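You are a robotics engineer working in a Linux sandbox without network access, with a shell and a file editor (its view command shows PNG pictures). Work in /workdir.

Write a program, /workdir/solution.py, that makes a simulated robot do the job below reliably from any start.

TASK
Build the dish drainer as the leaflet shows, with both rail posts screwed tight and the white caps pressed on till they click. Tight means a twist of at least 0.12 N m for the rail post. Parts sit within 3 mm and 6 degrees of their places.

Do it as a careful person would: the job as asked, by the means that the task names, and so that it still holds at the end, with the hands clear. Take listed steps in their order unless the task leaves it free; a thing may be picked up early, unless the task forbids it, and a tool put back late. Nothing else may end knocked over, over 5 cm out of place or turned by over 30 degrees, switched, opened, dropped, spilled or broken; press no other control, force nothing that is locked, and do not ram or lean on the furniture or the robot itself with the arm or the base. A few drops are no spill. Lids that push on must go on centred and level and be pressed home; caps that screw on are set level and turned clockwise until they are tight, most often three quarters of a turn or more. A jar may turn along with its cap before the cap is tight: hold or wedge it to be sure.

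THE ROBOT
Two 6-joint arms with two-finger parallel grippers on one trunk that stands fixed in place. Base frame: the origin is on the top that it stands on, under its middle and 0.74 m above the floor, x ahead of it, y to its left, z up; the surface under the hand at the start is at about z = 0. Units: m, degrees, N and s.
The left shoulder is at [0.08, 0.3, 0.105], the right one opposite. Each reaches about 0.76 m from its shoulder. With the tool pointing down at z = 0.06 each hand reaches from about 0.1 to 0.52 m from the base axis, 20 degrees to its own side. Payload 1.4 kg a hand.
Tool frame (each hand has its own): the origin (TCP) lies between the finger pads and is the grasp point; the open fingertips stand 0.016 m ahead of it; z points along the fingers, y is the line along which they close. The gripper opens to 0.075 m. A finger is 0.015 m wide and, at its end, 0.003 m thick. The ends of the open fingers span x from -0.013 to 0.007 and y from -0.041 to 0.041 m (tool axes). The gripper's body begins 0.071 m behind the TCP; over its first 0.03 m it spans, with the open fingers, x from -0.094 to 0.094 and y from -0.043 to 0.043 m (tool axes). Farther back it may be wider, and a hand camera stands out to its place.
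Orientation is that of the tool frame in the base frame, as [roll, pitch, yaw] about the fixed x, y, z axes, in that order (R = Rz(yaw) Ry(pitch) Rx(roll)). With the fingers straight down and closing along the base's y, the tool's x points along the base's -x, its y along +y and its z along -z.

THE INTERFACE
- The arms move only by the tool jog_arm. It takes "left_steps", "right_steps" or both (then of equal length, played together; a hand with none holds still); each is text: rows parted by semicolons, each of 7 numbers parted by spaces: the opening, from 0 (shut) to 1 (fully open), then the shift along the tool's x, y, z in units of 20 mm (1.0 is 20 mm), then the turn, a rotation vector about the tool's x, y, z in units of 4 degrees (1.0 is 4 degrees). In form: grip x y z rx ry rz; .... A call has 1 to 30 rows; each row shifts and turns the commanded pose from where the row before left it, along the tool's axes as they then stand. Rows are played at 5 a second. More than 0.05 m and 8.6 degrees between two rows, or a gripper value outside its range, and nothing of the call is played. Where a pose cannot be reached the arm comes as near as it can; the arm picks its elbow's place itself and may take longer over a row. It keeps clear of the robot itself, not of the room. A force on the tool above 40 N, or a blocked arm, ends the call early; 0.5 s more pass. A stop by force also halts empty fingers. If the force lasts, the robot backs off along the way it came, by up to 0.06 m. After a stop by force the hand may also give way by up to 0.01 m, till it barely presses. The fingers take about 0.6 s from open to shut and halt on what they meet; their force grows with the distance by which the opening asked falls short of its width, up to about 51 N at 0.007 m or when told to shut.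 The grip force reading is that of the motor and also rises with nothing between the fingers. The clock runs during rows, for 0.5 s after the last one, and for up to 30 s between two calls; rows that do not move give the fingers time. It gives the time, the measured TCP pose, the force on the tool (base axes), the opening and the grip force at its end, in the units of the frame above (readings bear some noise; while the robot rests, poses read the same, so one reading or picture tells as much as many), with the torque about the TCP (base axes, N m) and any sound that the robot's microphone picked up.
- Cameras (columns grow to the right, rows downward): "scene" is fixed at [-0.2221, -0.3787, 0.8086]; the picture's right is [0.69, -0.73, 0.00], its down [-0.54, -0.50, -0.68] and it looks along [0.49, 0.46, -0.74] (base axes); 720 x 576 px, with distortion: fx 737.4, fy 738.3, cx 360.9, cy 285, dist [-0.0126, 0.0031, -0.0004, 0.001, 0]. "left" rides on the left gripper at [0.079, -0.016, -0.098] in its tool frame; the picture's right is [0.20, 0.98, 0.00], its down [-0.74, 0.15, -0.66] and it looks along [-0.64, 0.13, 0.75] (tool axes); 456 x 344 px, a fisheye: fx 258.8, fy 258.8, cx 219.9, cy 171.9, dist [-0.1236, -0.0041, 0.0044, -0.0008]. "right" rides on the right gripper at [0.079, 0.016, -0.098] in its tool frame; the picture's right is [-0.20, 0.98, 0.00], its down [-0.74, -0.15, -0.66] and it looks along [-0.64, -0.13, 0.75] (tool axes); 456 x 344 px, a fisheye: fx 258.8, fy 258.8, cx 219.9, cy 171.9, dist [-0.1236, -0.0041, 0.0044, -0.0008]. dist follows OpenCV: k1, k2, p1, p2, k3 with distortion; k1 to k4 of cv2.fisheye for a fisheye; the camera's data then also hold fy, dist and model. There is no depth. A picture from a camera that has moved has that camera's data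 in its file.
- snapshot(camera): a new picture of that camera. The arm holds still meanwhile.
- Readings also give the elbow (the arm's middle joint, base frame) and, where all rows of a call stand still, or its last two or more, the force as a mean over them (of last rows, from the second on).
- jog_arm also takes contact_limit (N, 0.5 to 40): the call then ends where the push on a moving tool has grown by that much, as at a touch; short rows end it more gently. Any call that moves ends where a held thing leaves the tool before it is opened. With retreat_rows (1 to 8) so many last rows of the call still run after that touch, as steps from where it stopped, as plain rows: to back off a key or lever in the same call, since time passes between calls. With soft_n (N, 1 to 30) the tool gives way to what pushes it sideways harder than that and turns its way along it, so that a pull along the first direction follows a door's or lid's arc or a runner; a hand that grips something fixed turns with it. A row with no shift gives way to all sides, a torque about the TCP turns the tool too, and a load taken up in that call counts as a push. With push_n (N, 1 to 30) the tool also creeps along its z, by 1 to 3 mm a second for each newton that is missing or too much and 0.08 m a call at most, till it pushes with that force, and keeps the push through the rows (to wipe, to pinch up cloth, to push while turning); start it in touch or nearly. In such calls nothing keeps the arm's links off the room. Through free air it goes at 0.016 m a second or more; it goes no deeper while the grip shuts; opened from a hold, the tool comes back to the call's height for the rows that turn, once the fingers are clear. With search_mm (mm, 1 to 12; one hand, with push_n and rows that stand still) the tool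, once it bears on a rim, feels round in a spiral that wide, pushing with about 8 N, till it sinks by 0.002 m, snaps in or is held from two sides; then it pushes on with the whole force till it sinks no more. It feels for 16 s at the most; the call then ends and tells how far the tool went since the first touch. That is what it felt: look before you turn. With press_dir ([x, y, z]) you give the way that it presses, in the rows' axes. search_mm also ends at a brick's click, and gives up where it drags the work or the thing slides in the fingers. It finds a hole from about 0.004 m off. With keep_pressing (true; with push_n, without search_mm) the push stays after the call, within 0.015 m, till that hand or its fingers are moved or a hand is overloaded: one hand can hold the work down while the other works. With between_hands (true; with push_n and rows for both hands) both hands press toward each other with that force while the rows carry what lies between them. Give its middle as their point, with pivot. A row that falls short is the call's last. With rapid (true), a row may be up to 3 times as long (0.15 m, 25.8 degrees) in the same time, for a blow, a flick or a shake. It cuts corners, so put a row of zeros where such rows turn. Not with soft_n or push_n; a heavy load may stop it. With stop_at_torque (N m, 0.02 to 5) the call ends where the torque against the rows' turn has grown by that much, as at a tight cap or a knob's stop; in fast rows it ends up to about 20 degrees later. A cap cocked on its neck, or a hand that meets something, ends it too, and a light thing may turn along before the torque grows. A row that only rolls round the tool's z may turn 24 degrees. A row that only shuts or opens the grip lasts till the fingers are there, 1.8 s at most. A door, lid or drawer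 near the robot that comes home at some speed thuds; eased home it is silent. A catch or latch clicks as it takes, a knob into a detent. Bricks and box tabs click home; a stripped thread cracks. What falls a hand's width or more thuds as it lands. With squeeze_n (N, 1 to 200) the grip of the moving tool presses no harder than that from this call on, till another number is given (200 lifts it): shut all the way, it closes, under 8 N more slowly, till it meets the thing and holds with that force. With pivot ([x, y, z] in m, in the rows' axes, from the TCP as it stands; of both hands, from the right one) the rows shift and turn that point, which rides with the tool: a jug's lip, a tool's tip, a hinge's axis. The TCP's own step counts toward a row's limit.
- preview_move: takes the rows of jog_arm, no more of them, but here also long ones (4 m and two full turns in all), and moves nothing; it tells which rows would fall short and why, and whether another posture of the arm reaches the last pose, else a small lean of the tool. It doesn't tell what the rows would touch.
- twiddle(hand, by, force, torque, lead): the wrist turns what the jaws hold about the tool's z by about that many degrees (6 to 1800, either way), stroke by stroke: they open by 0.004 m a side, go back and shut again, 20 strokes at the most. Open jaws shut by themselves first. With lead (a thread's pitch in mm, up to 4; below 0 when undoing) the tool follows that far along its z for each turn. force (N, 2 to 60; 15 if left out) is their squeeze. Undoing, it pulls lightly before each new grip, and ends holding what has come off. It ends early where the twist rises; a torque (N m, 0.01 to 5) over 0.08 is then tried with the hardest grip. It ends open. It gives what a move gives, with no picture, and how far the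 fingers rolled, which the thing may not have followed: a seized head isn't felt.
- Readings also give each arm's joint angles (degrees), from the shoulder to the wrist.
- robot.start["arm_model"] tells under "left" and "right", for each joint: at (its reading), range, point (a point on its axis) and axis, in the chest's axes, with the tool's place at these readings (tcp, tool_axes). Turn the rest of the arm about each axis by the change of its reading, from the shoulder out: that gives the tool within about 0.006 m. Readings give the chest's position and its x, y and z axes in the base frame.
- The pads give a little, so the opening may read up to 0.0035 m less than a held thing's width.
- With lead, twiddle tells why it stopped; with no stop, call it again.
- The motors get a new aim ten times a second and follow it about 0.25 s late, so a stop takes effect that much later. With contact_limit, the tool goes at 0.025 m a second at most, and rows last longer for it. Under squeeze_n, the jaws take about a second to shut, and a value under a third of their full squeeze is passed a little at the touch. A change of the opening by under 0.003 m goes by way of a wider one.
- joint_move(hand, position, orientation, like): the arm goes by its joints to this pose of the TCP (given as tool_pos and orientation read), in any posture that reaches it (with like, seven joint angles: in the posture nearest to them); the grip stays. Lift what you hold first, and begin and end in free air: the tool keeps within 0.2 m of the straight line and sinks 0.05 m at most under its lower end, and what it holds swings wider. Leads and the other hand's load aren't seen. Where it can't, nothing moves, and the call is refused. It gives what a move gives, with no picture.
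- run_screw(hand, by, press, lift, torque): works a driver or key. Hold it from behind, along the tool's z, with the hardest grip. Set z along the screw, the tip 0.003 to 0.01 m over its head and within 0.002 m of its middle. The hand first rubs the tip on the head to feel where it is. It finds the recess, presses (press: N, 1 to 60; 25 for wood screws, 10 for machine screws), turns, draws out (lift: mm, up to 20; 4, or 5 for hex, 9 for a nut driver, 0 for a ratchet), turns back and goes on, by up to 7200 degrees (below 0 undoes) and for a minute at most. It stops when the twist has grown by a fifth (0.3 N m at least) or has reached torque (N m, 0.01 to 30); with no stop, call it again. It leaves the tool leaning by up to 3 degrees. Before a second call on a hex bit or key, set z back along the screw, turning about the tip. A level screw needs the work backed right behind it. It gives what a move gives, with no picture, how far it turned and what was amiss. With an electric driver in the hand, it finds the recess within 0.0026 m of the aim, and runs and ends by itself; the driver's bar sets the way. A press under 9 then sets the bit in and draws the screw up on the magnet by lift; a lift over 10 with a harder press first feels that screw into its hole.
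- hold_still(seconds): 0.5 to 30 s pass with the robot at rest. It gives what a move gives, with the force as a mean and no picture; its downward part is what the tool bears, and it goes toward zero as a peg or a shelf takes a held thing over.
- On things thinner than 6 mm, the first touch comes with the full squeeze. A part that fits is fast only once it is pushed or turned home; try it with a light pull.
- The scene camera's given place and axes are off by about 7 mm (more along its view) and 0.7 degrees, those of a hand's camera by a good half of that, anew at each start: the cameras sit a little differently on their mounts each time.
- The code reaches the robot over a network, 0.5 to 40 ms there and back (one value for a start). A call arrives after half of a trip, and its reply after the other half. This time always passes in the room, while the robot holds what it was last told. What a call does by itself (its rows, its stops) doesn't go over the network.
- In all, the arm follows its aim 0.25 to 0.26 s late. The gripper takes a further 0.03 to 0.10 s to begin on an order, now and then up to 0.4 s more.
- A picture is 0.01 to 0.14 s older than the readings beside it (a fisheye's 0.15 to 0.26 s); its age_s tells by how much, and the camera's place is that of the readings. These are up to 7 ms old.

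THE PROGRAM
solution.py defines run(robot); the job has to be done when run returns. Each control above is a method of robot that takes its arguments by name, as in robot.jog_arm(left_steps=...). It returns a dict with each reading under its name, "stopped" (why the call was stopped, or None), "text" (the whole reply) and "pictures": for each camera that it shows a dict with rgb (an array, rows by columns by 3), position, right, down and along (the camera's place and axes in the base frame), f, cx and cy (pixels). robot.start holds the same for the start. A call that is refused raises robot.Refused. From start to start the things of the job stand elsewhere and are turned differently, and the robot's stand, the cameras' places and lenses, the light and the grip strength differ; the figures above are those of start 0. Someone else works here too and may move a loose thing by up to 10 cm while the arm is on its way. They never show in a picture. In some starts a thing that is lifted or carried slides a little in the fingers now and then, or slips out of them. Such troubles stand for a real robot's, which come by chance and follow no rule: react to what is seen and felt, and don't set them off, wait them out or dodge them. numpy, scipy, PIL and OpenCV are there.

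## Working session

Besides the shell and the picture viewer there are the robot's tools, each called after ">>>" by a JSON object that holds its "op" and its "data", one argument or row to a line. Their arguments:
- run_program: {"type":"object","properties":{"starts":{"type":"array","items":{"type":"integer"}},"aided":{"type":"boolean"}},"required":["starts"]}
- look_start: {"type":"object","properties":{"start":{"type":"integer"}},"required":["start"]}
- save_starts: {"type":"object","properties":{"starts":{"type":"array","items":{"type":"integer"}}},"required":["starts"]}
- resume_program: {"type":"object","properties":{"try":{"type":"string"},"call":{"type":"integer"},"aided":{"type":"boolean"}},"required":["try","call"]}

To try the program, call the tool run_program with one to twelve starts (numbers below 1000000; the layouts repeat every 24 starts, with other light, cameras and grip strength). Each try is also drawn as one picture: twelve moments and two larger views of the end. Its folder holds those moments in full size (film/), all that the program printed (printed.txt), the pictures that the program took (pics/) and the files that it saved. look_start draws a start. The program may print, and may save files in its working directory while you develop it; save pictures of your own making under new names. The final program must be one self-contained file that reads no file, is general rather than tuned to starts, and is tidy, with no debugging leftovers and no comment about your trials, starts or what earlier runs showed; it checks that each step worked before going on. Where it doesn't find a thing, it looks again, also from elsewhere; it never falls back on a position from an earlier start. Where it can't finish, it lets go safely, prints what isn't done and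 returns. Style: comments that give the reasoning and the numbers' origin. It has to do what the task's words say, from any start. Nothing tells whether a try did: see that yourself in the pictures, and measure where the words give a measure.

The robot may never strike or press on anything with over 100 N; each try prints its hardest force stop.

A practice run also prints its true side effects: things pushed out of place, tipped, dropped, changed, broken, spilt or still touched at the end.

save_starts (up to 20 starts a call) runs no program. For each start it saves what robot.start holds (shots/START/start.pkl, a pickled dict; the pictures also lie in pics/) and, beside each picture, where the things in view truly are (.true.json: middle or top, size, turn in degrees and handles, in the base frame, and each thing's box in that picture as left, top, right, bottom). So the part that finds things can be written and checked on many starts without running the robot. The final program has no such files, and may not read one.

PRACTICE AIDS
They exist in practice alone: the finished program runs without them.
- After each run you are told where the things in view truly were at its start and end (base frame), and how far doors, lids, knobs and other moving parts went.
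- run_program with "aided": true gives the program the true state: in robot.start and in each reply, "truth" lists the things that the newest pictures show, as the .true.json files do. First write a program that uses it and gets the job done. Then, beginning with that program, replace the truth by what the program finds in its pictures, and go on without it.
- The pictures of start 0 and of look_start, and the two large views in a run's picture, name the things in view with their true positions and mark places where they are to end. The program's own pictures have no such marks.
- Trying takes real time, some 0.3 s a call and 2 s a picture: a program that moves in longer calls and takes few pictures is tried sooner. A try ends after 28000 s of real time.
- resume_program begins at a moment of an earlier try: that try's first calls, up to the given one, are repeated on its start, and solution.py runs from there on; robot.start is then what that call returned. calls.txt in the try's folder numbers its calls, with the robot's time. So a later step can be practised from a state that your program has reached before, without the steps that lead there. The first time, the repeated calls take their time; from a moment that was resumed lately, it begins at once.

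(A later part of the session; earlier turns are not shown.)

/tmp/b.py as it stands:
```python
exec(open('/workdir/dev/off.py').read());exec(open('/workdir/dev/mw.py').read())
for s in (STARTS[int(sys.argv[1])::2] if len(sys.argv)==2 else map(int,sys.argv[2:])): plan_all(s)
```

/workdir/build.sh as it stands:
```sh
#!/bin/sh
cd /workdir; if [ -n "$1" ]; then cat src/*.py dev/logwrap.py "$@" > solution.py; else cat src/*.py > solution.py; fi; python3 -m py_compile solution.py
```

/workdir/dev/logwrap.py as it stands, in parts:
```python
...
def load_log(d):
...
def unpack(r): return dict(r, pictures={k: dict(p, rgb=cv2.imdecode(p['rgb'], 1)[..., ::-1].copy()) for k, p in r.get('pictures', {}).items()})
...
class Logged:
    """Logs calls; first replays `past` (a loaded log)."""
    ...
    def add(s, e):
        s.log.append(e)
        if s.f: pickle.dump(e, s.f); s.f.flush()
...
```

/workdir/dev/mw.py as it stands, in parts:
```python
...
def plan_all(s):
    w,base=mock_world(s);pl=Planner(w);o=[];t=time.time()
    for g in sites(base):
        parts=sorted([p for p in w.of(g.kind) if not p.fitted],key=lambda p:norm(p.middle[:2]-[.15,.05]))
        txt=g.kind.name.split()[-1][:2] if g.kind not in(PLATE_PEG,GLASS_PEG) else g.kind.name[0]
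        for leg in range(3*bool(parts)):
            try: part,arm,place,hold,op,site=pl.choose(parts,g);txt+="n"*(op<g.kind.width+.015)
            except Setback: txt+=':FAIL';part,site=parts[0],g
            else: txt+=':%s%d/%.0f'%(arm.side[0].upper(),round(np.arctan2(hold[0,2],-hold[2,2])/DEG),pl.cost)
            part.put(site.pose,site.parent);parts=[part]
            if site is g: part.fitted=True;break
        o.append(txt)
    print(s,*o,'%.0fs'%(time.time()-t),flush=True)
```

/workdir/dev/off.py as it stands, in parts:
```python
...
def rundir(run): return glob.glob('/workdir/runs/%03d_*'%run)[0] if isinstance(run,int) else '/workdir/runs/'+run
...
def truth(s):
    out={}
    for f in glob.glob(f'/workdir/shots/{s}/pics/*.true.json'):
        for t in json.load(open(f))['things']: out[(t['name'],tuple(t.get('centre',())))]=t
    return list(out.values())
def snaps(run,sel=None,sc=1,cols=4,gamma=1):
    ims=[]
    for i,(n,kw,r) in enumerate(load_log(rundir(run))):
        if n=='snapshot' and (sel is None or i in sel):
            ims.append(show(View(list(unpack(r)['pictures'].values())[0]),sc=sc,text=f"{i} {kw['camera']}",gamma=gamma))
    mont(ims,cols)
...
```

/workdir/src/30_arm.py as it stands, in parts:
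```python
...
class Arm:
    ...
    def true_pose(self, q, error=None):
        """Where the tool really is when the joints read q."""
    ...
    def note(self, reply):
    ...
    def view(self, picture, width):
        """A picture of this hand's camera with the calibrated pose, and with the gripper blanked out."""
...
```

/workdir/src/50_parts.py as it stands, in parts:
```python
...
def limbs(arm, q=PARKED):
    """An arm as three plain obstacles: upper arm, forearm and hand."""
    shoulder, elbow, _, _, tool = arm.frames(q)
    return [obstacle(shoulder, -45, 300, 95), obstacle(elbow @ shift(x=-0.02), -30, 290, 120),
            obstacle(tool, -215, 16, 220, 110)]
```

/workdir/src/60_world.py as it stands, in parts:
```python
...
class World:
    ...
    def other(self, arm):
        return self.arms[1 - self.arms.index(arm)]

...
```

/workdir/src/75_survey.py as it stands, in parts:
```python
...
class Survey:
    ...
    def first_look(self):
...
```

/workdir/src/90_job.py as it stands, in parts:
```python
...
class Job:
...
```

```bash
cd /workdir && sed -i 's/"n"\*(op<g.kind.width+.015)/"n"*int(op<g.kind.width+.015)/' dev/mw.py && (python3 /tmp/b.py 0 > /tmp/b0.txt 2>&1 & python3 /tmp/b.py 1 > /tmp/b1.txt 2>&1; wait); cat /tmp/b0.txt /tmp/b1.txt | sort -n | sed -E 's/ [pg]:[LR]-?[0-9]+\/[12]\b//g'
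```

```text
 no plan [inf, inf, inf, inf] [2.2, 2.6]
0 po:L42/5 po:R34/2 ra:L42/3 cu:R26/1 ca:R26/3 ca:L18/3 ca:R18/3 9s
1 po:L26/1 po:L34/2 ra:L-30/5 cu:R34/1 p:L58/5 ca:L18/3 ca:R26/4 ca:R34/3 9s
2 po:L34/2 po:R34/2 ra:L42/4 cu:R18/1 ca:L18/3 ca:R18/3 ca:R18/3 9s
3 po:L34/2 po:R34/2 ra:L-30/4 cu:R18/1 ca ca ca 8s
4 po:R58/5 po:R26/1 ra:R42/2 cu:R26/1 ca ca ca 8s
5 po:L42/5 po:R34/2 ra:L42/3 cu:R26/1 ca ca ca 7s
6 po:L34/2 po:R26/1 ra:L-22/5 cu:R18/1 p:L50/3 ca:L18/3 ca:R34/4 ca:R-30/5 9s
7 po:L42/5 po:R34/2 ra:R42/4 cu:R26/1 ca ca ca 7s
8 po:L34/2 po:R42/2 ra:L34/4 cu:R26/1 ca:L18/3 ca:L34/4 ca:R34/3 9s
9 po:L42/4 po:R34/2 ra:R42/4 cu:R26/1 ca:R42/4 ca:R18/3 ca:R18/3 9s
10 po:L26/1 po:L26/1 ra:L-30/10 cu:R34/1 p:L58/3 ca ca ca 8s
11 po:R58/5 po:R34/2 ran:R42/9 cu:R26/1 ca:L18/3 ca:R18/3 ca:R18/3 11s
12 po:R58/5 po:R34/2 ra:R42/3 cu:R26/1 ca ca ca 8s
13 po:R26/1 po:R18/1 ra:R34/2 cu:L10/1 p:L34/3 p:L2/3 ca:L26/3 ca:L-14/6 ca:FAIL 8s
14 po:R58/5 po:R26/1 ra:L-30/5 cu:R26/1 p:R66/4 ca ca ca 8s
15 po:L50/6 po:R34/2 ra:L42/2 cu:R26/1 p:L-6/4 p:L34/4 ca ca ca 8s
16 po:L26/1 po:L34/2 ra:L-30/5 cu:R26/1 ca:L-14/5 ca:L18/3 ca:R26/3 8s
17 po:R58/5 po:R34/2 ra:L-38/12 cu:R26/1 ca:L18/3 ca:R18/3 ca:L18/3 11s
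19 po:L50/5 po:R34/2 ra:L34/2 cu:R26/1 p:L58/4 ca:L18/3 ca:R42/4 ca:R18/3 9s
20 po:R50/5 po:R26/1 ra:R34/1 cu:R26/1 ca ca ca 8s
22 po:R26/1 po:R18/1 ra:R26/2 cu:L26/2 p:L42/5 p:L42/3 p:L42/3 p:L-22/3 p:L-6/4 g:L42/4 g:L50/5 ca:L18/3 ca:L18/3 ca:L18/3 8s
23 po:R42/2 po:R26/1 ra:R34/1 cu:L42/2 p:L42/3 p:L50/3 p:L2/3 p:L42/5 p:L42/3 p:L50/3 g:L42/7 ca:L42/4 ca:L34/4 ca:L-22/5 7s
```

```bash
cd /workdir && cat > dev/rv.py <<'E'
# offline: rebuild views from a log.  V=log_views(job,log,a,b)
def log_views(job,log,a,b):
    out=[]
    for i,(n,kw,r) in enumerate(log[:b+1]):
        if isinstance(r,str) or i==0: continue
        if 'left_tool_pos' in r and n!='snapshot':
            for arm in job.world.arms: arm.note(r)
        if n=='snapshot' and i>=a:
            arm=job.world.arms[kw['camera']=='right'];v=arm.view(unpack(r)['pictures'][arm.side],arm.width);v.limbs=limbs(job.world.other(arm))+limbs(arm,arm.q)[:2];v.call=i;out.append(v)
    return out
def offline_first_look(run):
    log=load_log(rundir(run));job=Job(Logged(None,log));V=log_views(job,log,0,120)
    def tour(points,count,known=(),arm=None):
        vs=[V.pop(0) for _ in range(min(count,len(V)))]
        for v in vs: v.pose=v.arm.true_pose(v.q)@v.arm.mount
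        job.eyes.views=job.eyes.views+vs;return vs or job.eyes.views
    job.eyes.tour=tour
    for a in job.world.arms: a.move=lambda *x,**k:None
    job.survey.first_look();return job
E
cat > /tmp/a.py <<'E'
exec(open('/workdir/dev/off.py').read());exec(open('/workdir/dev/rv.py').read())
for run in sys.argv[1:]:
    t=time.time();job=offline_first_look(run);print(run,time.time()-t)
E
python3 /tmp/a.py 020_start0 016_start20 2>&1 | cut -c1-170
```

```text
[0] leaflet [0.49 0.1  0.  ] 0.93 0.69
[0]   guess holder of the plate pegs 0.43 0.67 [334.6  368.89  11.05] [0. 0. 1.]
[0]   holder [334.29 369.54] 8.44 [0.79 0.92 0.9  0.9  0.86 0.96 0.87 0.93 0.95 0.95]
[0]   holder [334.29 369.54] -171.56 [0.95 0.95 0.93 0.87 0.96 0.86 0.9  0.9  0.92 0.79]
[0]   guess holder of the posts 0.54 0.72 [ 376.36 -174.53   11.02] [ 0. -0.  1.]
[0]   holder [ 376.46 -174.35] 160.96 [0.56 0.3  0.4  0.41 0.36]
[0]   holder [ 376.37 -174.53] -18.97 [0.86 0.87 0.97 0.86 0.96]
[0]   guess cloth rail 0.80 0.97 [237.43 110.31   8.04] [-0. -0.  1.]
[0]   guess cutlery cup 0.20 0.80 [ 40.03 -95.69  50.02] [-0. -0.  1.]
[0]   guess cap 0.29 0.99 [106.64   4.65   8.99] [-0.  0.  1.]
[0]   guess cap 0.28 0.98 [ 209.54 -115.14    9.  ] [-0. -0.  1.]
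[0]   guess cap 0.27 0.98 [160.29  56.19   8.98] [-0.  0.  1.]
020_start0 13.285956621170044
[0] leaflet [0.43 0.02 0.  ] 0.12 0.73
[0]   guess holder of the plate pegs 0.46 0.76 [356.25 342.27  11.02] [0. 0. 1.]
[0]   holder [356.33 342.36] 168.84 [0.94 0.96 0.93 0.85 0.92 0.83 0.9  0.81 0.89 0.8 ]
[0]   holder [356.33 342.36] -11.16 [0.8  0.89 0.81 0.9  0.83 0.92 0.85 0.93 0.96 0.94]
[0]   guess holder of the posts 0.65 0.87 [ 212.53 -233.09   11.03] [0. 0. 1.]
[0]   holder [ 212.47 -233.06] 173.35 [0.12 0.07 0.05 0.02 0.1 ]
[0]   holder [ 212.53 -233.  ] -6.63 [0.07 0.13 0.01 0.03 0.09]
[0]   guess cloth rail 0.70 0.96 [160.2   83.01   8.04] [-0. -0.  1.]
[0]   guess cutlery cup 0.26 0.81 [  48.29 -111.55   50.  ] [ 0. -0.  1.]
[0]   guess cap 0.47 0.97 [ 147.55 -125.95    8.99] [0. 0. 1.]
[0]   guess cap 0.37 0.98 [110.98 203.21   8.97] [0. 0. 1.]
[0]   guess cap 0.27 0.98 [ 413.17 -253.7     8.99] [ 0. -0.  1.]
[0]   guess glass peg 0.65 0.96 [ 129.68 -147.22    5.97] [1.   0.04 0.  ]
[0]   guess glass peg 0.58 0.90 [ 235.98 -127.95    6.04] [ 0.86 -0.51 -0.  ]
[0]   guess glass peg 0.26 0.91 [154.62  33.3    6.02] [ 0.02 -1.    0.  ]
016_start20 30.68051767349243
```

```bash
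cd /workdir && cat > /tmp/a.py <<'E'
exec(open('/workdir/dev/off.py').read())
print([(t['name'],t['centre'],t.get('tilt')) for t in truth(20) if t['name']!='plate peg'])
S=set()
for n,kw,r in load_log(rundir('016_start20')):
    for t in r.get('truth',[]):
        if t['name']!='plate peg': S.add((t['name'],tuple(t['centre']),t.get('tilt')))
print(sorted(S))
snaps('016_start20',sc=0.8,cols=5)
E
python3 /tmp/a.py; ls runs/016_start20
```

```text
[('drainer base', [0.302, 0.064, 0.014], 0), ('glass peg', [-0.13, -0.231, 0.006], 90), ('glass peg', [0.13, -0.148, 0.006], 90), ('glass peg', [0.236, -0.127, 0.006], 90), ('cloth rail', [0.158, 0.083, 0.008], 0), ('cutlery cup', [0.049, -0.112, 0.05], 0)]
[('cloth rail', (0.158, 0.083, 0.008), 0), ('cutlery cup', (0.049, -0.112, 0.05), 0), ('drainer base', (0.302, 0.064, 0.014), 0), ('glass peg', (-0.13, -0.231, 0.006), 90), ('glass peg', (0.13, -0.148, 0.006), 90), ('glass peg', (0.236, -0.127, 0.006), 90)]
calls.txt
film
film.png
log.pkl
out.txt
pics
printed.txt
solution.py
```

View /workdir/v/m.png

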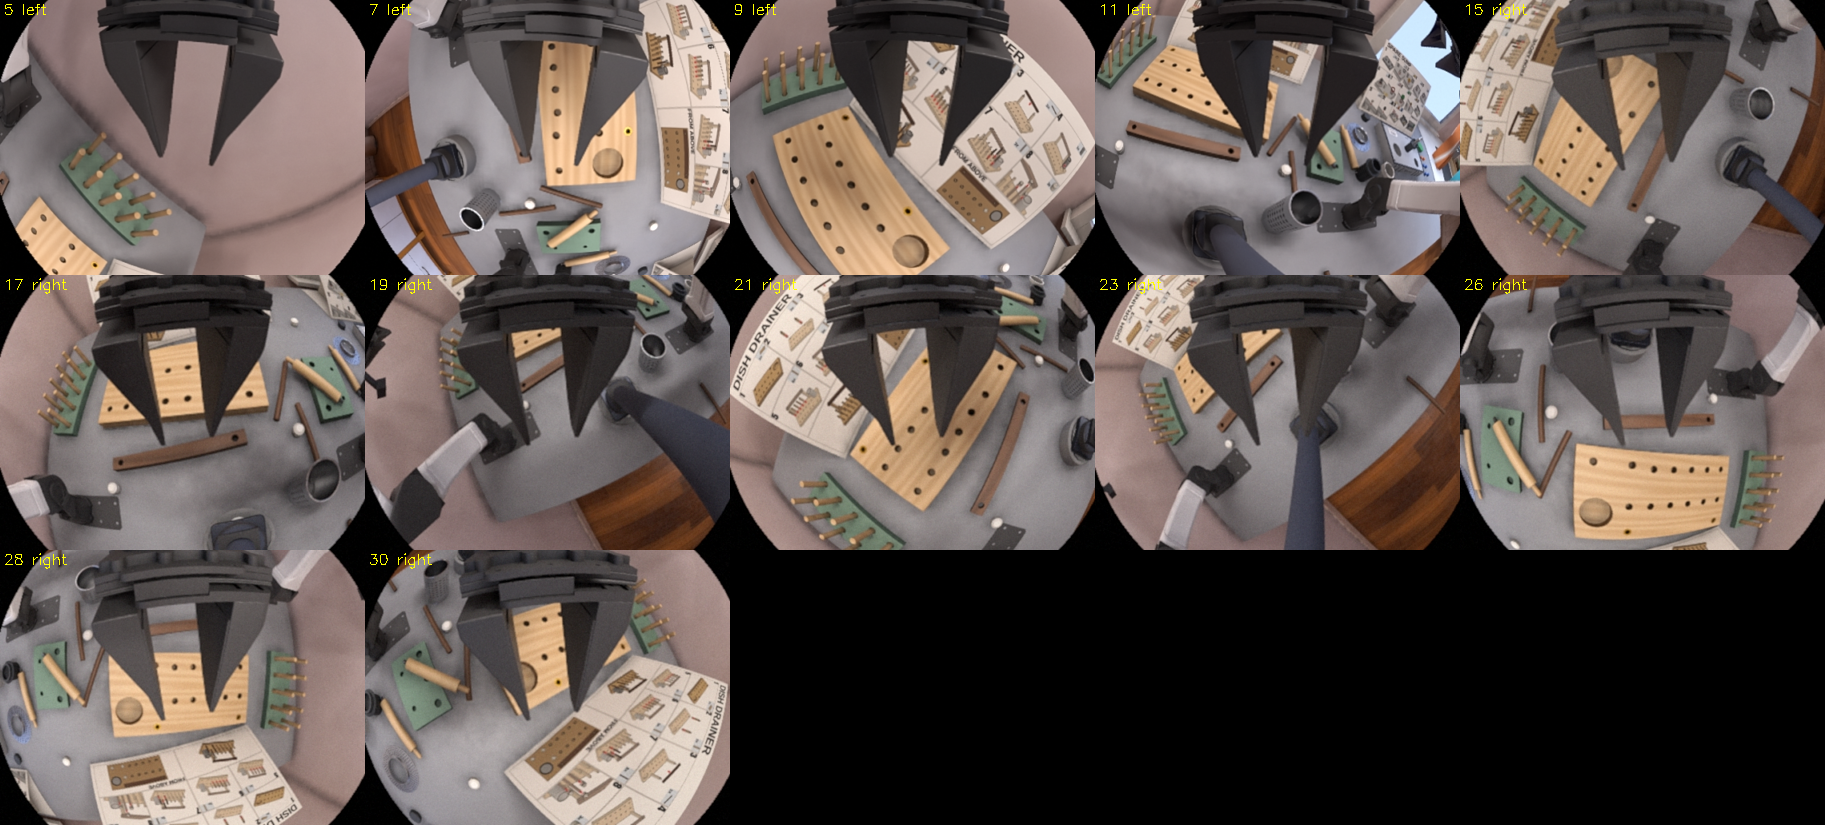

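View /workdir/shots/20/pics/000_scene.png

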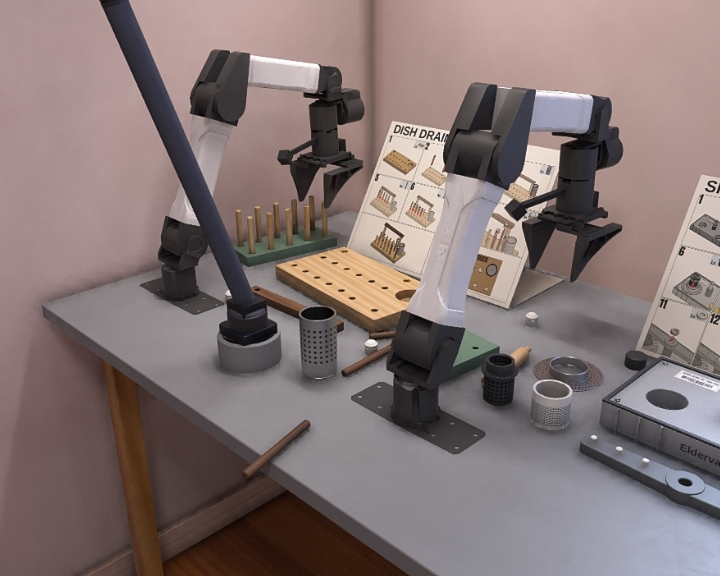

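```bash
cd /workdir && ./build.sh /dev/null
```

```text
(no output)
```

>>> {"op": "run_program", "data": {
  "starts": [0,3,8,9,11,17,22,23],
  "aided": true
}}

```text
start 0: the program ran to its end; ended at 470 s after 201 calls; force stops 0; side effects: none; picture: runs/023_start0/film.png
truly, at the start (base frame, m): drainer base middle [0.385, 0.076, 0.014], turned -91.0 degrees; plate peg middle [0.253, 0.38, 0.054], turned -83.0 degrees; plate peg middle [0.298, 0.385, 0.054], turned -83.0 degrees; plate peg middle [0.343, 0.391, 0.054], turned -83.0 degrees; plate peg middle [0.387, 0.397, 0.054], turned -83.0 degrees; plate peg middle [0.432, 0.403, 0.054], turned -83.0 degrees; plate peg middle [0.26, 0.326, 0.054], turned -83.0 degrees; plate peg middle [0.305, 0.332, 0.054], turned -83.0 degrees; plate peg middle [0.349, 0.338, 0.054], turned -83.0 degrees; plate peg middle [0.394, 0.343, 0.054], turned -83.0 degrees; plate peg middle [0.439, 0.349, 0.054], turned -83.0 degrees; glass peg middle [0.34, -0.137, 0.074], turned -110.0 degrees; glass peg middle [0.387, -0.154, 0.074], turned -110.0 degrees; glass peg middle [0.434, -0.171, 0.074], turned -110.0 degrees; cloth rail middle [0.245, 0.108, 0.008], turned -92.0 degrees; cutlery cup middle [0.045, -0.093, 0.05], turned 99.0 degrees
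truly, at the end (base frame, m): drainer base middle [0.387, 0.077, 0.014], turned -91.0 degrees; plate peg middle [0.253, 0.38, 0.054], turned -83.0 degrees; plate peg middle [0.298, 0.385, 0.054], turned -83.0 degrees; plate peg middle [0.343, 0.391, 0.054], turned -83.0 degrees; plate peg middle [0.387, 0.397, 0.054], turned -83.0 degrees; plate peg middle [0.432, 0.403, 0.054], turned -83.0 degrees; plate peg middle [0.26, 0.326, 0.054], turned -83.0 degrees; plate peg middle [0.305, 0.332, 0.054], turned -83.0 degrees; plate peg middle [0.349, 0.338, 0.054], turned -83.0 degrees; plate peg middle [0.394, 0.343, 0.054], turned -83.0 degrees; plate peg middle [0.439, 0.349, 0.054], turned -83.0 degrees; glass peg middle [0.34, -0.137, 0.074], turned -110.0 degrees; glass peg middle [0.387, -0.154, 0.074], turned -110.0 degrees; glass peg middle [0.434, -0.171, 0.074], turned -110.0 degrees; cloth rail middle [0.245, 0.108, 0.008], turned -92.0 degrees; cutlery cup middle [0.045, -0.093, 0.05], turned 99.0 degrees

start 3: the program ran to its end; ended at 1478 s after 711 calls; force stops 0; side effects: dd peg1 is still touched; picture: runs/023_start3/film.png
truly, at the start (base frame, m): drainer base middle [0.392, 0.104, 0.014], turned -90.0 degrees; plate peg middle [0.192, 0.424, 0.054], turned -101.0 degrees; plate peg middle [0.236, 0.415, 0.054], turned -101.0 degrees; plate peg middle [0.28, 0.406, 0.054], turned -101.0 degrees; plate peg middle [0.325, 0.397, 0.054], turned -101.0 degrees; plate peg middle [0.369, 0.388, 0.054], turned -101.0 degrees; plate peg middle [0.182, 0.371, 0.054], turned -101.0 degrees; plate peg middle [0.226, 0.362, 0.054], turned -101.0 degrees; plate peg middle [0.27, 0.353, 0.054], turned -101.0 degrees; plate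 peg middle [0.314, 0.344, 0.054], turned -101.0 degrees; plate peg middle [0.358, 0.335, 0.054], turned -101.0 degrees; glass peg middle [0.301, -0.109, 0.074], turned -105.0 degrees; glass peg middle [0.349, -0.122, 0.074], turned -105.0 degrees; glass peg middle [0.397, -0.135, 0.074], turned -105.0 degrees; cloth rail middle [0.236, 0.156, 0.008], turned -93.0 degrees; cutlery cup middle [0.14, -0.028, 0.05], turned 151.0 degrees
truly, at the end (base frame, m): drainer base middle [0.386, 0.102, 0.014], turned -89.0 degrees; plate peg middle [0.191, 0.431, 0.054], turned -103.0 degrees; plate peg middle [0.29, 0.019, 0.19], turned 130.0 degrees; plate peg middle [0.279, 0.411, 0.054], turned -103.0 degrees; plate peg middle [0.323, 0.401, 0.054], turned -103.0 degrees; plate peg middle [0.367, 0.391, 0.054], turned -103.0 degrees; plate peg middle [0.401, 0.158, 0.058], turned -179.0 degrees; plate peg middle [0.402, 0.078, 0.058], turned -167.0 degrees; plate peg middle [0.401, 0.118, 0.058], turned -144.0 degrees; plate peg middle [0.4, 0.198, 0.058], turned -119.0 degrees; plate peg middle [0.399, 0.238, 0.058], turned -131.0 degrees; glass peg middle [0.301, -0.109, 0.074], turned -105.0 degrees; glass peg middle [0.349, -0.122, 0.074], turned -105.0 degrees; glass peg middle [0.397, -0.135, 0.074], turned -105.0 degrees; cloth rail middle [0.454, 0.139, 0.151], turned -89.0 degrees; cutlery cup middle [0.418, -0.02, 0.06], turned 123.0 degrees

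start 8: the program ran to its end; ended at 1787 s after 902 calls; force stops 0; side effects: none; picture: runs/023_start8/film.png
truly, at the start (base frame, m): drainer base middle [0.346, 0.171, 0.014], turned -91.0 degrees; plate peg middle [0.259, 0.492, 0.054], turned -70.0 degrees; plate peg middle [0.301, 0.507, 0.054], turned -70.0 degrees; plate peg middle [0.344, 0.522, 0.054], turned -70.0 degrees; plate peg middle [0.386, 0.537, 0.054], turned -70.0 degrees; plate peg middle [0.428, 0.552, 0.054], turned -70.0 degrees; plate peg middle [0.277, 0.441, 0.054], turned -70.0 degrees; plate peg middle [0.319, 0.456, 0.054], turned -70.0 degrees; plate peg middle [0.362, 0.471, 0.054], turned -70.0 degrees; plate peg middle [0.404, 0.486, 0.054], turned -70.0 degrees; plate peg middle [0.446, 0.502, 0.054], turned -70.0 degrees; glass peg middle [0.355, -0.071, 0.074], turned -96.0 degrees; glass peg middle [0.405, -0.076, 0.074], turned -96.0 degrees; glass peg middle [0.455, -0.081, 0.074], turned -96.0 degrees; cloth rail middle [0.173, 0.373, 0.008], turned -92.0 degrees; cutlery cup middle [0.107, -0.076, 0.05], turned 165.0 degrees
truly, at the end (base frame, m): drainer base middle [0.345, 0.171, 0.014], turned -91.0 degrees; plate peg middle [0.29, 0.187, 0.058], turned -158.0 degrees; plate peg middle [0.292, 0.267, 0.058], turned -170.0 degrees; plate peg middle [0.293, 0.307, 0.058], turned 179.0 degrees; plate peg middle [0.29, 0.147, 0.058], turned -146.0 degrees; plate peg middle [0.291, 0.227, 0.058], turned -169.0 degrees; glass peg middle [0.283, 0.042, 0.078], turned -79.0 degrees; cloth rail middle [0.414, 0.204, 0.151], turned 89.0 degrees; cutlery cup middle [0.372, 0.048, 0.06], turned 132.0 degrees; peg cap middle [0.359, 0.106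, 0.144], turned -98.0 degrees; peg cap middle [0.284, 0.107, 0.144], turned 35.0 degrees; peg cap middle [0.283, 0.042, 0.144], turned -176.0 degrees; rail post middle [0.412, 0.105, 0.09], turned -63.0 degrees; rail post middle [0.416, 0.305, 0.09], turned -59.0 degrees; fine filter middle [0.23, -0.29, 0.025], turned -90.0 degrees; coarse filter middle [0.23, -0.2, 0.032], turned -90.0 degrees

start 9: the program ran to its end; ended at 2035 s after 824 calls; force stops 0; side effects: none; picture: runs/023_start9/film.png
truly, at the start (base frame, m): drainer base middle [0.368, 0.114, 0.014], turned -93.0 degrees; plate peg middle [0.235, 0.414, 0.054], turned -99.0 degrees; plate peg middle [0.279, 0.407, 0.054], turned -99.0 degrees; plate peg middle [0.324, 0.4, 0.054], turned -99.0 degrees; plate peg middle [0.368, 0.394, 0.054], turned -99.0 degrees; plate peg middle [0.413, 0.387, 0.054], turned -99.0 degrees; plate peg middle [0.226, 0.36, 0.054], turned -99.0 degrees; plate peg middle [0.271, 0.354, 0.054], turned -99.0 degrees; plate peg middle [0.315, 0.347, 0.054], turned -99.0 degrees; plate peg middle [0.36, 0.34, 0.054], turned -99.0 degrees; plate peg middle [0.4, 0.338, 0.054], turned -99.0 degrees; glass peg middle [0.336, -0.109, 0.074], turned -92.0 degrees; glass peg middle [0.386, -0.111, 0.074], turned -92.0 degrees; glass peg middle [0.436, -0.113, 0.074], turned -92.0 degrees; cloth rail middle [0.164, 0.099, 0.008], turned -86.0 degrees; cutlery cup middle [0.54, -0.183, 0.05], turned 109.0 degrees
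truly, at the end (base frame, m): drainer base middle [0.366, 0.113, 0.014], turned -93.0 degrees; plate peg middle [0.235, 0.414, 0.054], turned -99.0 degrees; plate peg middle [0.279, 0.407, 0.054], turned -99.0 degrees; plate peg middle [0.324, 0.4, 0.054], turned -99.0 degrees; plate peg middle [0.368, 0.394, 0.054], turned -99.0 degrees; plate peg middle [0.413, 0.387, 0.054], turned -99.0 degrees; plate peg middle [0.226, 0.36, 0.054], turned -99.0 degrees; plate peg middle [0.271, 0.354, 0.054], turned -99.0 degrees; plate peg middle [0.315, 0.347, 0.054], turned -99.0 degrees; plate peg middle [0.36, 0.34, 0.054], turned -99.0 degrees; plate peg middle [0.4, 0.338, 0.054], turned -99.0 degrees; glass peg middle [0.336, -0.109, 0.074], turned -92.0 degrees; glass peg middle [0.386, -0.111, 0.074], turned -92.0 degrees; glass peg middle [0.436, -0.113, 0.074], turned -92.0 degrees; cloth rail middle [0.436, 0.144, 0.151], turned -93.0 degrees; cutlery cup middle [0.54, -0.183, 0.05], turned 109.0 degrees

start 11: the program ran to its end; ended at 204 s after 75 calls; force stops 0; side effects: none; picture: runs/023_start11/film.png
truly, at the start (base frame, m): drainer base middle [0.363, 0.072, 0.014], turned -85.0 degrees; plate peg middle [0.227, 0.35, 0.054], turned -70.0 degrees; plate peg middle [0.269, 0.366, 0.054], turned -70.0 degrees; plate peg middle [0.312, 0.381, 0.054], turned -70.0 degrees; plate peg middle [0.354, 0.397, 0.054], turned -70.0 degrees; plate peg middle [0.396, 0.412, 0.054], turned -70.0 degrees; plate peg middle [0.246, 0.3, 0.054], turned -70.0 degrees; plate peg middle [0.288, 0.315, 0.054], turned -70.0 degrees; plate peg middle [0.33, 0.33, 0.054], turned -70.0 degrees; plate peg middle [0.373, 0.346, 0.054], turned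 -70.0 degrees; plate peg middle [0.415, 0.361, 0.054], turned -70.0 degrees; glass peg middle [0.322, -0.181, 0.074], turned -71.0 degrees; glass peg middle [0.37, -0.164, 0.074], turned -71.0 degrees; glass peg middle [0.417, -0.148, 0.074], turned -71.0 degrees; cloth rail middle [0.133, 0.294, 0.008], turned 90.0 degrees; cutlery cup middle [0.185, -0.098, 0.05], turned 131.0 degrees
truly, at the end (base frame, m): drainer base middle [0.363, 0.072, 0.014], turned -85.0 degrees; plate peg middle [0.227, 0.35, 0.054], turned -70.0 degrees; plate peg middle [0.269, 0.366, 0.054], turned -70.0 degrees; plate peg middle [0.312, 0.381, 0.054], turned -70.0 degrees; plate peg middle [0.354, 0.397, 0.054], turned -70.0 degrees; plate peg middle [0.396, 0.412, 0.054], turned -70.0 degrees; plate peg middle [0.246, 0.3, 0.054], turned -70.0 degrees; plate peg middle [0.288, 0.315, 0.054], turned -70.0 degrees; plate peg middle [0.33, 0.33, 0.054], turned -70.0 degrees; plate peg middle [0.373, 0.346, 0.054], turned -70.0 degrees; plate peg middle [0.415, 0.361, 0.054], turned -70.0 degrees; glass peg middle [0.322, -0.181, 0.074], turned -71.0 degrees; glass peg middle [0.37, -0.164, 0.074], turned -71.0 degrees; glass peg middle [0.417, -0.148, 0.074], turned -71.0 degrees; cloth rail middle [0.133, 0.294, 0.008], turned 90.0 degrees; cutlery cup middle [0.185, -0.098, 0.05], turned 131.0 degrees

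start 17: the program ran to its end; ended at 431 s after 181 calls; force stops 0; side effects: none; picture: runs/023_start17/film.png
truly, at the start (base frame, m): drainer base middle [0.355, 0.082, 0.014], turned -87.0 degrees; plate peg middle [0.194, 0.354, 0.054], turned -93.0 degrees; plate peg middle [0.239, 0.351, 0.054], turned -93.0 degrees; plate peg middle [0.284, 0.349, 0.054], turned -93.0 degrees; plate peg middle [0.329, 0.347, 0.054], turned -93.0 degrees; plate peg middle [0.373, 0.345, 0.054], turned -93.0 degrees; plate peg middle [0.191, 0.3, 0.054], turned -93.0 degrees; plate peg middle [0.236, 0.298, 0.054], turned -93.0 degrees; plate peg middle [0.281, 0.295, 0.054], turned -93.0 degrees; plate peg middle [0.326, 0.293, 0.054], turned -93.0 degrees; plate peg middle [0.371, 0.291, 0.054], turned -93.0 degrees; glass peg middle [0.372, -0.164, 0.074], turned -81.0 degrees; glass peg middle [0.421, -0.157, 0.074], turned -81.0 degrees; glass peg middle [0.47, -0.149, 0.074], turned -81.0 degrees; cloth rail middle [0.176, 0.433, 0.008], turned -6.0 degrees; cutlery cup middle [0.058, -0.109, 0.05], turned 159.0 degrees
truly, at the end (base frame, m): drainer base middle [0.355, 0.087, 0.014], turned -90.0 degrees; plate peg middle [0.194, 0.354, 0.054], turned -93.0 degrees; plate peg middle [0.239, 0.351, 0.054], turned -93.0 degrees; plate peg middle [0.284, 0.349, 0.054], turned -93.0 degrees; plate peg middle [0.329, 0.347, 0.054], turned -93.0 degrees; plate peg middle [0.373, 0.345, 0.054], turned -93.0 degrees; plate peg middle [0.191, 0.3, 0.054], turned -93.0 degrees; plate peg middle [0.236, 0.298, 0.054], turned -93.0 degrees; plate peg middle [0.281, 0.295, 0.054], turned -93.0 degrees; plate peg middle [0.326, 0.293, 0.054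], turned -93.0 degrees; plate peg middle [0.365, 0.294, 0.054], turned -87.0 degrees; glass peg middle [0.372, -0.164, 0.074], turned -81.0 degrees; glass peg middle [0.421, -0.157, 0.074], turned -81.0 degrees; glass peg middle [0.47, -0.149, 0.074], turned -81.0 degrees; cloth rail middle [0.176, 0.433, 0.008], turned -6.0 degrees; cutlery cup middle [0.058, -0.109, 0.05], turned 159.0 degrees

start 22: the program ran to its end; ended at 1725 s after 870 calls; force stops 0; side effects: none; picture: runs/023_start22/film.png
truly, at the start (base frame, m): drainer base middle [0.373, 0.025, 0.014], turned 87.0 degrees; plate peg middle [0.185, 0.336, 0.054], turned -73.0 degrees; plate peg middle [0.228, 0.349, 0.054], turned -73.0 degrees; plate peg middle [0.271, 0.362, 0.054], turned -73.0 degrees; plate peg middle [0.314, 0.376, 0.054], turned -73.0 degrees; plate peg middle [0.357, 0.389, 0.054], turned -73.0 degrees; plate peg middle [0.2, 0.284, 0.054], turned -73.0 degrees; plate peg middle [0.243, 0.298, 0.054], turned -73.0 degrees; plate peg middle [0.286, 0.311, 0.054], turned -73.0 degrees; plate peg middle [0.329, 0.324, 0.054], turned -73.0 degrees; plate peg middle [0.372, 0.337, 0.054], turned -73.0 degrees; glass peg middle [0.315, -0.191, 0.074], turned -102.0 degrees; glass peg middle [0.364, -0.201, 0.074], turned -102.0 degrees; glass peg middle [0.413, -0.212, 0.074], turned -102.0 degrees; cloth rail middle [0.239, 0.1, 0.008], turned -84.0 degrees; cutlery cup middle [0.143, -0.114, 0.05], turned 140.0 degrees
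truly, at the end (base frame, m): drainer base middle [0.363, 0.016, 0.014], turned 88.0 degrees; plate peg middle [0.347, 0.001, 0.058], turned 11.0 degrees; plate peg middle [0.349, 0.041, 0.058], turned 20.0 degrees; plate peg middle [0.414, -0.081, 0.058], turned 166.0 degrees; plate peg middle [0.417, -0.002, 0.058], turned 153.0 degrees; plate peg middle [0.419, 0.039, 0.058], turned 102.0 degrees; plate peg middle [0.343, -0.119, 0.058], turned -132.0 degrees; plate peg middle [0.345, -0.079, 0.058], turned 142.0 degrees; plate peg middle [0.346, -0.039, 0.058], turned 153.0 degrees; plate peg middle [0.413, -0.121, 0.058], turned -170.0 degrees; plate peg middle [0.416, -0.041, 0.058], turned -157.0 degrees; glass peg middle [0.314, -0.191, 0.074], turned -101.0 degrees; glass peg middle [0.432, 0.161, 0.034], turned 65.0 degrees; glass peg middle [0.412, -0.211, 0.074], turned -101.0 degrees; cloth rail middle [0.293, -0.017, 0.151], turned -92.0 degrees; cutlery cup middle [0.337, 0.138, 0.06], turned 38.0 degrees

start 23: the program ran to its end; ended at 242 s after 84 calls; force stops 0; side effects: none; picture: runs/023_start23/film.png
truly, at the start (base frame, m): drainer base middle [0.364, 0.119, 0.014], turned 91.0 degrees; plate peg middle [0.326, 0.41, 0.054], turned -92.0 degrees; plate peg middle [0.371, 0.408, 0.054], turned -92.0 degrees; plate peg middle [0.415, 0.406, 0.054], turned -92.0 degrees; plate peg middle [0.46, 0.404, 0.054], turned -92.0 degrees; plate peg middle [0.505, 0.403, 0.054], turned -92.0 degrees; plate peg middle [0.323, 0.356, 0.054], turned -92.0 degrees; plate peg middle [0.368, 0.354, 0.054], turned -92.0 degrees; plate peg middle [0.413, 0.352, 0.054], turned -92.0 degrees; plate peg middle [0.458,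 0.35, 0.054], turned -92.0 degrees; plate peg middle [0.503, 0.349, 0.054], turned -92.0 degrees; glass peg middle [0.279, -0.135, 0.074], turned -105.0 degrees; glass peg middle [0.327, -0.148, 0.074], turned -105.0 degrees; glass peg middle [0.375, -0.16, 0.074], turned -105.0 degrees; cloth rail middle [0.136, 0.113, 0.008], turned -74.0 degrees; cutlery cup middle [0.165, -0.196, 0.05], turned -66.0 degrees
truly, at the end (base frame, m): drainer base middle [0.364, 0.119, 0.014], turned 91.0 degrees; plate peg middle [0.326, 0.41, 0.054], turned -92.0 degrees; plate peg middle [0.371, 0.408, 0.054], turned -92.0 degrees; plate peg middle [0.415, 0.406, 0.054], turned -92.0 degrees; plate peg middle [0.46, 0.404, 0.054], turned -92.0 degrees; plate peg middle [0.505, 0.403, 0.054], turned -92.0 degrees; plate peg middle [0.323, 0.356, 0.054], turned -92.0 degrees; plate peg middle [0.368, 0.354, 0.054], turned -92.0 degrees; plate peg middle [0.458, 0.35, 0.054], turned -92.0 degrees; plate peg middle [0.503, 0.349, 0.054], turned -92.0 degrees; glass peg middle [0.279, -0.135, 0.074], turned -105.0 degrees; glass peg middle [0.327, -0.148, 0.074], turned -105.0 degrees; glass peg middle [0.375, -0.16, 0.074], turned -105.0 degrees; cloth rail middle [0.136, 0.113, 0.008], turned -74.0 degrees; cutlery cup middle [0.165, -0.196, 0.05], turned -66.0 degrees; peg cap middle [0.067, -0.052, 0.011], turned -38.0 degrees
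```

```bash
cd /workdir; for s in 0 3 8 9 11 17 22 23; do echo "== $s"; grep -E "Setback|slipped|Error|END|^real|No .* seen|locate" runs/023_start$s/out.txt | cut -c1-110 | sed -E 's/^\[[0-9]+\] (locate [a-z ]+).*/\1/' | uniq -c | head -24; done
```

```text
== 0
      1 Setback: the post is not between the fingers.
      1 locate rail post 
      1 Setback: the base does not show where it was.
      1 locate base 
     12 Setback: no grasp brings the rail post to its place.
      1 [201] END missing ['rail post', 'cloth rail', 'cutlery cup', 'plate peg', 'plate peg', 'plate peg', 'plate peg
      1 real 660 cpu 36
== 3
      1 Setback: the rail post does not show where it was.
      1 locate rail post 
      1 Setback: the left hand cannot reach there.
      8 Setback: the plate peg does not go into its place.
      1 Setback: the plate peg cannot be placed as it is held.
      3 Setback: no grasp brings the plate peg to its place.
     12 Setback: the plate peg cannot be placed as it is held.
      1 [711] END missing ['plate peg', 'plate peg', 'plate peg', 'plate peg', 'plate peg', 'glass peg', 'glass peg', 
      1 real 2006 cpu 97
== 8
      3 Setback: the rail post lies too close to the robot.
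     12 Setback: the cap has not clicked.
      1 [902] END missing ['cap'] 1522.20
      1 real 2789 cpu 323
== 9
      1 Setback: the cloth rail does not show where it was.
      1 locate cloth rail 
      1 locate cutlery cup 
      1 No cutlery cup is to be seen.
      1 locate cutlery cup 
      1 No cutlery cup is to be seen.
      1 locate cutlery cup 
      1 No cutlery cup is to be seen.
      1 locate cutlery cup 
      1 No cutlery cup is to be seen.
      1 locate cutlery cup 
      1 No cutlery cup is to be seen.
      1 locate cutlery cup 
      1 No cutlery cup is to be seen.
      1 locate cutlery cup 
      1 No cutlery cup is to be seen.
      1 locate cutlery cup 
      1 No cutlery cup is to be seen.
      1 locate cutlery cup 
      1 No cutlery cup is to be seen.
      1 locate cutlery cup 
      1 No cutlery cup is to be seen.
      1 locate cutlery cup 
      1 No cutlery cup is to be seen.
== 11
     12 Setback: no grasp brings the rail post to its place.
      1 [75] END missing ['rail post', 'rail post', 'cloth rail', 'cutlery cup', 'plate peg', 'plate peg', 'plate peg'
      1 real 280 cpu 38
== 17
      1 Setback: the right arm was held up (stopped in row 9 (right hand): the held thing left the tool; the commanded
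      1 The rail post has slipped out of the right hand.
      1 locate rail post 
     12 Setback: no grasp brings the rail post to its place.
      1 [181] END missing ['rail post', 'cloth rail', 'cutlery cup', 'plate peg', 'plate peg', 'plate peg', 'plate peg
      1 real 583 cpu 37
== 22
      1 Setback: there is no free way for the left hand.
      1 Setback: the cutlery cup is not seen to sit in its place.
      1 locate cutlery cup 
      8 Setback: the glass peg does not go into its place.
      1 Setback: the glass peg is not seen to sit in its place.
      1 locate glass peg 
      1 Setback: the glass peg is not between the fingers.
      1 locate glass peg 
      1 Setback: no grasp brings the glass peg to its place.
      1 [870] END missing ['glass peg', 'glass peg', 'glass peg', 'cap', 'cap', 'cap'] 1712.40
      1 real 2507 cpu 95
== 23
      1 locate rail post 
     11 Setback: no grasp brings the rail post to its place.
      1 [84] END missing ['rail post', 'rail post', 'cloth rail', 'cutlery cup', 'plate peg', 'plate peg', 'plate peg'
      1 real 338 cpu 61
```

```bash
cd /workdir && cut -c1-150 runs/023_start0/out.txt | grep -vE "  base [0-9]|seated|turned" | uniq | tail -42; cut -c1-150 runs/023_start0/out.txt | grep -B8 "not between"
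```

```text
[200]   sight cutlery cup 0.75 [ 44.38 -94.57  50.  ] [ 0.28 -0.71] [-0.01 -0.04]
[200]   sight cap 0.97 [163.62  57.56   8.95] [0.7  0.09] [-0.    0.01]
[200]   sight cap 0.97 [110.19   6.33   8.95] [ 0.43 -0.5 ] [-0.01  0.  ]
[200]   sight cap 0.97 [ 212.89 -113.53    8.95] [0.1  0.24] [ 0.   -0.01]
[200] no plan [inf, inf, inf, inf] [0.8, 0.8]
[200] SETBACK
Setback: no grasp brings the rail post to its place.
[200] no plan [inf, inf, inf, inf] [0.8, 0.8]
[200] SETBACK
Setback: no grasp brings the rail post to its place.
[200] no plan [inf, inf, inf, inf] [0.8, 0.8]
[200] SETBACK
Setback: no grasp brings the rail post to its place.
[200] no plan [inf, inf, inf, inf] [0.8, 0.8]
[200] SETBACK
Setback: no grasp brings the rail post to its place.
[200] no plan [inf, inf, inf, inf] [0.8, 0.8]
[200] SETBACK
Setback: no grasp brings the rail post to its place.
[200] no plan [inf, inf, inf, inf] [0.8, 0.8]
[200] SETBACK
Setback: no grasp brings the rail post to its place.
[200] no plan [inf, inf, inf, inf] [0.8, 0.8]
[200] SETBACK
Setback: no grasp brings the rail post to its place.
[200] no plan [inf, inf, inf, inf] [0.8, 0.8]
[200] SETBACK
Setback: no grasp brings the rail post to its place.
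[200] no plan [inf, inf, inf, inf] [0.8, 0.8]
[200] SETBACK
Setback: no grasp brings the rail post to its place.
[200] no plan [inf, inf, inf, inf] [0.8, 0.8]
[200] SETBACK
Setback: no grasp brings the rail post to its place.
[200] no plan [inf, inf, inf, inf] [0.8, 0.8]
[200] SETBACK
Setback: no grasp brings the rail post to its place.
[200] no plan [inf, inf, inf, inf] [0.8, 0.8]
[200] SETBACK
Setback: no grasp brings the rail post to its place.
[201] END missing ['rail post', 'cloth rail', 'cutlery cup', 'plate peg', 'plate peg', 'plate peg', 'plate peg', 'plate peg', 'plate peg', 'plate peg'
real 660 cpu 36
[78]     end [-3.04 -4.13 -3.56] [11.43  4.35] [ 0.95 -1.13  3.3 ]
[79]     end [ 2.92 -3.99 -6.1 ] [11.84  4.45] [-5.1   2.41  0.8 ]
[80]     end [ -0.29  -5.25 -14.71] [0.14 4.52] [ 8.51 -4.04  3.4 ]
[81]   started [-12.71   9.24  -1.43] [-5.4 -5.8  3.4]
[82]   stroke left 17 26.00
[86]   base 21 35 3.13 [ 1.55 -0.8 ] -0.00
[86]   seated 0.18 [ 0.   -0.01 -5.1 ] [-0.09  0.07]
[87] SETBACK
Setback: the post is not between the fingers.
```

```bash
cd /workdir && cat > dev/t.sh <<'E'
#!/bin/sh
# t.sh RUN A B [exclude regex]
awk -v a=$2 -v b=$3 '{ if (match($0,/^\[[0-9]+\]/)) n=substr($0,2,RLENGTH-2)+0; if (n>=a && n<=b) print }' /workdir/runs/$1/out.txt | grep -vE "SETBACK|${4:-XXXX}" | tr -s ' ' | cut -c1-150 | awk '!s[$0]++'
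E
chmod +x dev/t.sh; dev/t.sh 023_start0 44 135 "turned"; cat > /tmp/a.py <<'E'
exec(open('/workdir/dev/off.py').read())
snaps(sys.argv[1],range(int(sys.argv[2]),int(sys.argv[3])+1),sc=float(sys.argv[4]) if len(sys.argv)>4 else 1,cols=int(sys.argv[5]) if len(sys.argv)>5 else 4)
E
cp /tmp/a.py dev/sn.py; python3 dev/sn.py 023_start0 46 100
```

```text
[47] leaflet [0.49 0.1 0. ] 0.96 0.74
[47] guess holder of the plate pegs 0.43 0.74 [337.42 370.48 11.03] [0. 0. 1.]
[47] holder [336.82 370.46] 8.55 [0.83 0.89 0.87 0.9 0.83 0.9 0.9 0.93 0.96 0.94]
[47] holder [336.82 370.46] -171.45 [0.94 0.96 0.93 0.9 0.9 0.83 0.9 0.87 0.89 0.83]
[47] guess holder of the posts 0.52 0.73 [ 379.4 -172.92 10.99] [ 0. -0. 1.]
[47] holder [ 379.49 -173.05] 161.15 [0.44 0.27 0.48 0.35 0.36]
[47] holder [ 379.41 -173.03] -18.89 [0.9 0.83 0.98 0.96 0.94]
[47] guess cloth rail 0.78 0.95 [240.04 111.12 8.03] [-0. 0. 1.]
[47] guess cutlery cup 0.21 0.78 [ 44.11 -93.86 49.99] [ 0. -0. 1.]
[47] guess cap 0.29 0.98 [162.92 57.47 8.98] [-0. 0. 1.]
[47] guess cap 0.28 0.96 [109.76 6.83 8.97] [-0. -0. 1.]
[47] guess cap 0.27 0.97 [ 212.79 -113.77 8.97] [-0. -0. 1.]
[48] refused left [-60.15 34.66 64.98 34.86 -5.5 -3.61]
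[49] refused left [-58.09 36.43 61.83 38.05 -14.77 -14.42]
[50] refused left [-57.13 29.4 77.56 21.44 -17.54 -12.85]
[51] refused left [-71.48 33.5 73.71 24.63 41.51 36.22]
[52] rail post right pitch 66.00 cost 5.94 [ 338.24 -185.37 79.5 ] to [449.56 216.53 85.5 ] t 111.90
[54] sight holder of the posts nan [ 379.41 -173.03 10.98] [0. 0.] [ 0.03 -0.01]
[54] sight rail post 0.54 [ 346.62 -185.66 79.24] [ 8.38 -0.29] [ 0.03 -0.02]
[55] at [ 0.23 -1.58 -1.41] tips 99.13 [-1.2 1.4 1.1]
[56] gripped 20.30 50.60
[59] base unseen 0 0
[59] held 0.59 [ 0.56 -12.79 -0.62] [-0. 0.04 2.65]
[59] offer side -1 (-4, 0) give [-5.28 3.03 11.48] [ 4.63 12.18]
[60] end [-7.26 3.91 10.1 ] [13.13 -0.93] [ 2.47 -0.1 5.6 ]
[61] end [ 1.82 5.1 10.87] [12.55 -0.63] [-4.63 2.61 1.3 ]
[62] end [0.22 3.25 8.82] [0.54 0.11] [ 3.22 -0.76 6.7 ]
[65] base unseen 0 0
[65] held 0.81 [-0.63 2.16 0.99] [ 0. 0.56 -1.29]
[65] offer side -1 (-7, 0) give [-6.58 1.88 13.59] [ 4.71 12.08]
[66] end [-11.09 1.43 9.12] [13.46 -0.52] [1.26 1.1 5.4 ]
[67] end [3.4 3.24 7.78] [11.99 -0.45] [-5.48 1.52 2.5 ]
[68] end [-0.33 0.53 7.68] [0.68 0.01] [ 3.14 -0.91 7.4 ]
[71] base unseen 0 0
[71] held 0.79 [-8.13 3.78 1.13] [ 0.01 0.1 -0.91]
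[71] offer side -1 (-5, 2.5) give [-5.63 3.16 12.28] [ 4.78 13.06]
[72] end [-8.48 4.75 0.01] [12.56 0.87] [-1.25 1.07 5. ]
[73] end [ 3.98 5.73 -2.61] [11.84 1.01] [-5.11 2.92 2.7 ]
[74] end [ 1.56 2.95 -3.22] [0.45 1.49] [ 7.84 -3.77 6.1 ]
[77] base unseen 0 0
[77] held 0.63 [0.8 1.19 2.7 ] [ 0. -0.09 -0.39]
[77] offer side -1 (-5, -2.5) give [-5.55 2.98 11.98] [ 4.8 12.98]
[78] end [-3.04 -4.13 -3.56] [11.43 4.35] [ 0.95 -1.13 3.3 ]
[79] end [ 2.92 -3.99 -6.1 ] [11.84 4.45] [-5.1 2.41 0.8 ]
[80] end [ -0.29 -5.25 -14.71] [0.14 4.52] [ 8.51 -4.04 3.4 ]
[81] started [-12.71 9.24 -1.43] [-5.4 -5.8 3.4]
[82] stroke left 17 26.00
[86] base 21 35 3.13 [ 1.55 -0.8 ] -0.00
[86] seated 0.18 [ 0. -0.01 -5.1 ] [-0.09 0.07]
Setback: the post is not between the fingers.
[88] locate rail post [451.12 215.73 85.5 ]
[98] base 176 185 6.06 [-0.33 1.81] 0.06
[98] base 172 179 7.76 [-0.22 -0.48] -0.14
[98] base 87 96 2.03 [-0.19 -0.23] -0.04
[98] base 150 162 1.60 [-0.09 -0.18] -0.04
[98] base 176 185 5.22 [0.21 0.33] 0.03
[98] base 172 179 3.32 [ 0.09 -0.1 ] -0.02
[98] base 86 95 0.60 [ 0. -0.02] -0.01
[98] base 150 162 0.85 [-0.01 -0.06] -0.01
[98] sight rail post 0.34 [442.54 218.74 85.14] [-2.09 2.12] [-6.34 0.03]
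[98] guess rail post 0.40 0.69 [551.24 169.27 57.52] [0. 0. 1.]
[99] rail post left pitch 50.00 cost 5.11 [ 404.48 -208.03 79.46] to [450.99 216.6 85.5 ] t 223.90
[101] sight holder of the posts nan [ 379.41 -173.03 10.98] [0. 0.] [ 0.03 -0.01]
[101] sight rail post 0.71 [ 403.86 -209.22 79.47] [-0.66 -1.23] [0.08 0.02]
[102] at [1.32 0.27 0.17] tips 99.87 [ 3.4 -4. 0.1]
[103] gripped 20.90 51.50
[106] base unseen 0 0
[106] held 0.92 [ 1.42 -1.99 0.99] [-0. 0.36 1. ]
[106] offer side 1 (-4, 0) give [ 4.86 -1.71 4.66] [11.14 10.42]
[107] end [-5.47 -0.53 -0.86] [12.19 -0.2 ] [ 3.75 -0.7 4. ]
[108] end [16.54 0.89 -1.58] [10.12 0.25] [-4.74 0.8 -2.1 ]
[111] base unseen 0 0
[111] held 0.90 [0.21 1.03 0.13] [-0. -0.36 0.07]
[111] offer side 1 (-7, 0) give [ 5.11 -1.88 4.93] [11. 10.43]
[112] end [-7.92 0.11 -0.3 ] [11.87 -0.52] [ 3.5 -1.17 3. ]
[113] end [ 3.57 2.72 -6.49] [12.03 -1.18] [-7.27 2.57 -1.1 ]
[114] end [ 6.1 0.17 -8.53] [-0.75 -0.56] [ 6.09 -1.34 3. ]
[115] started [3.99 0.92 2.94] [-0.9 -1.1 2.8]
[116] stroke left 17 26.00
[119] base 22 36 1.00 [1.78 0.56] -0.16
[119] seated 0.90 [-0.37 0.28 5.48] [-0.12 0.03]
[124] base unseen 19 33
Setback: the base does not show where it was.
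[124] locate base [383.76 82.16 14. ]
[134] base 190 198 1.74 [-0.52 -1.47] 0.04
[134] base 198 205 6.40 [0.25 0.94] -0.01
[134] base 201 209 2.06 [0.05 0.07] 0.01
[134] base 221 235 8.38 [-0.06 0.64] 0.09
[134] stroke left 18 34.00
```

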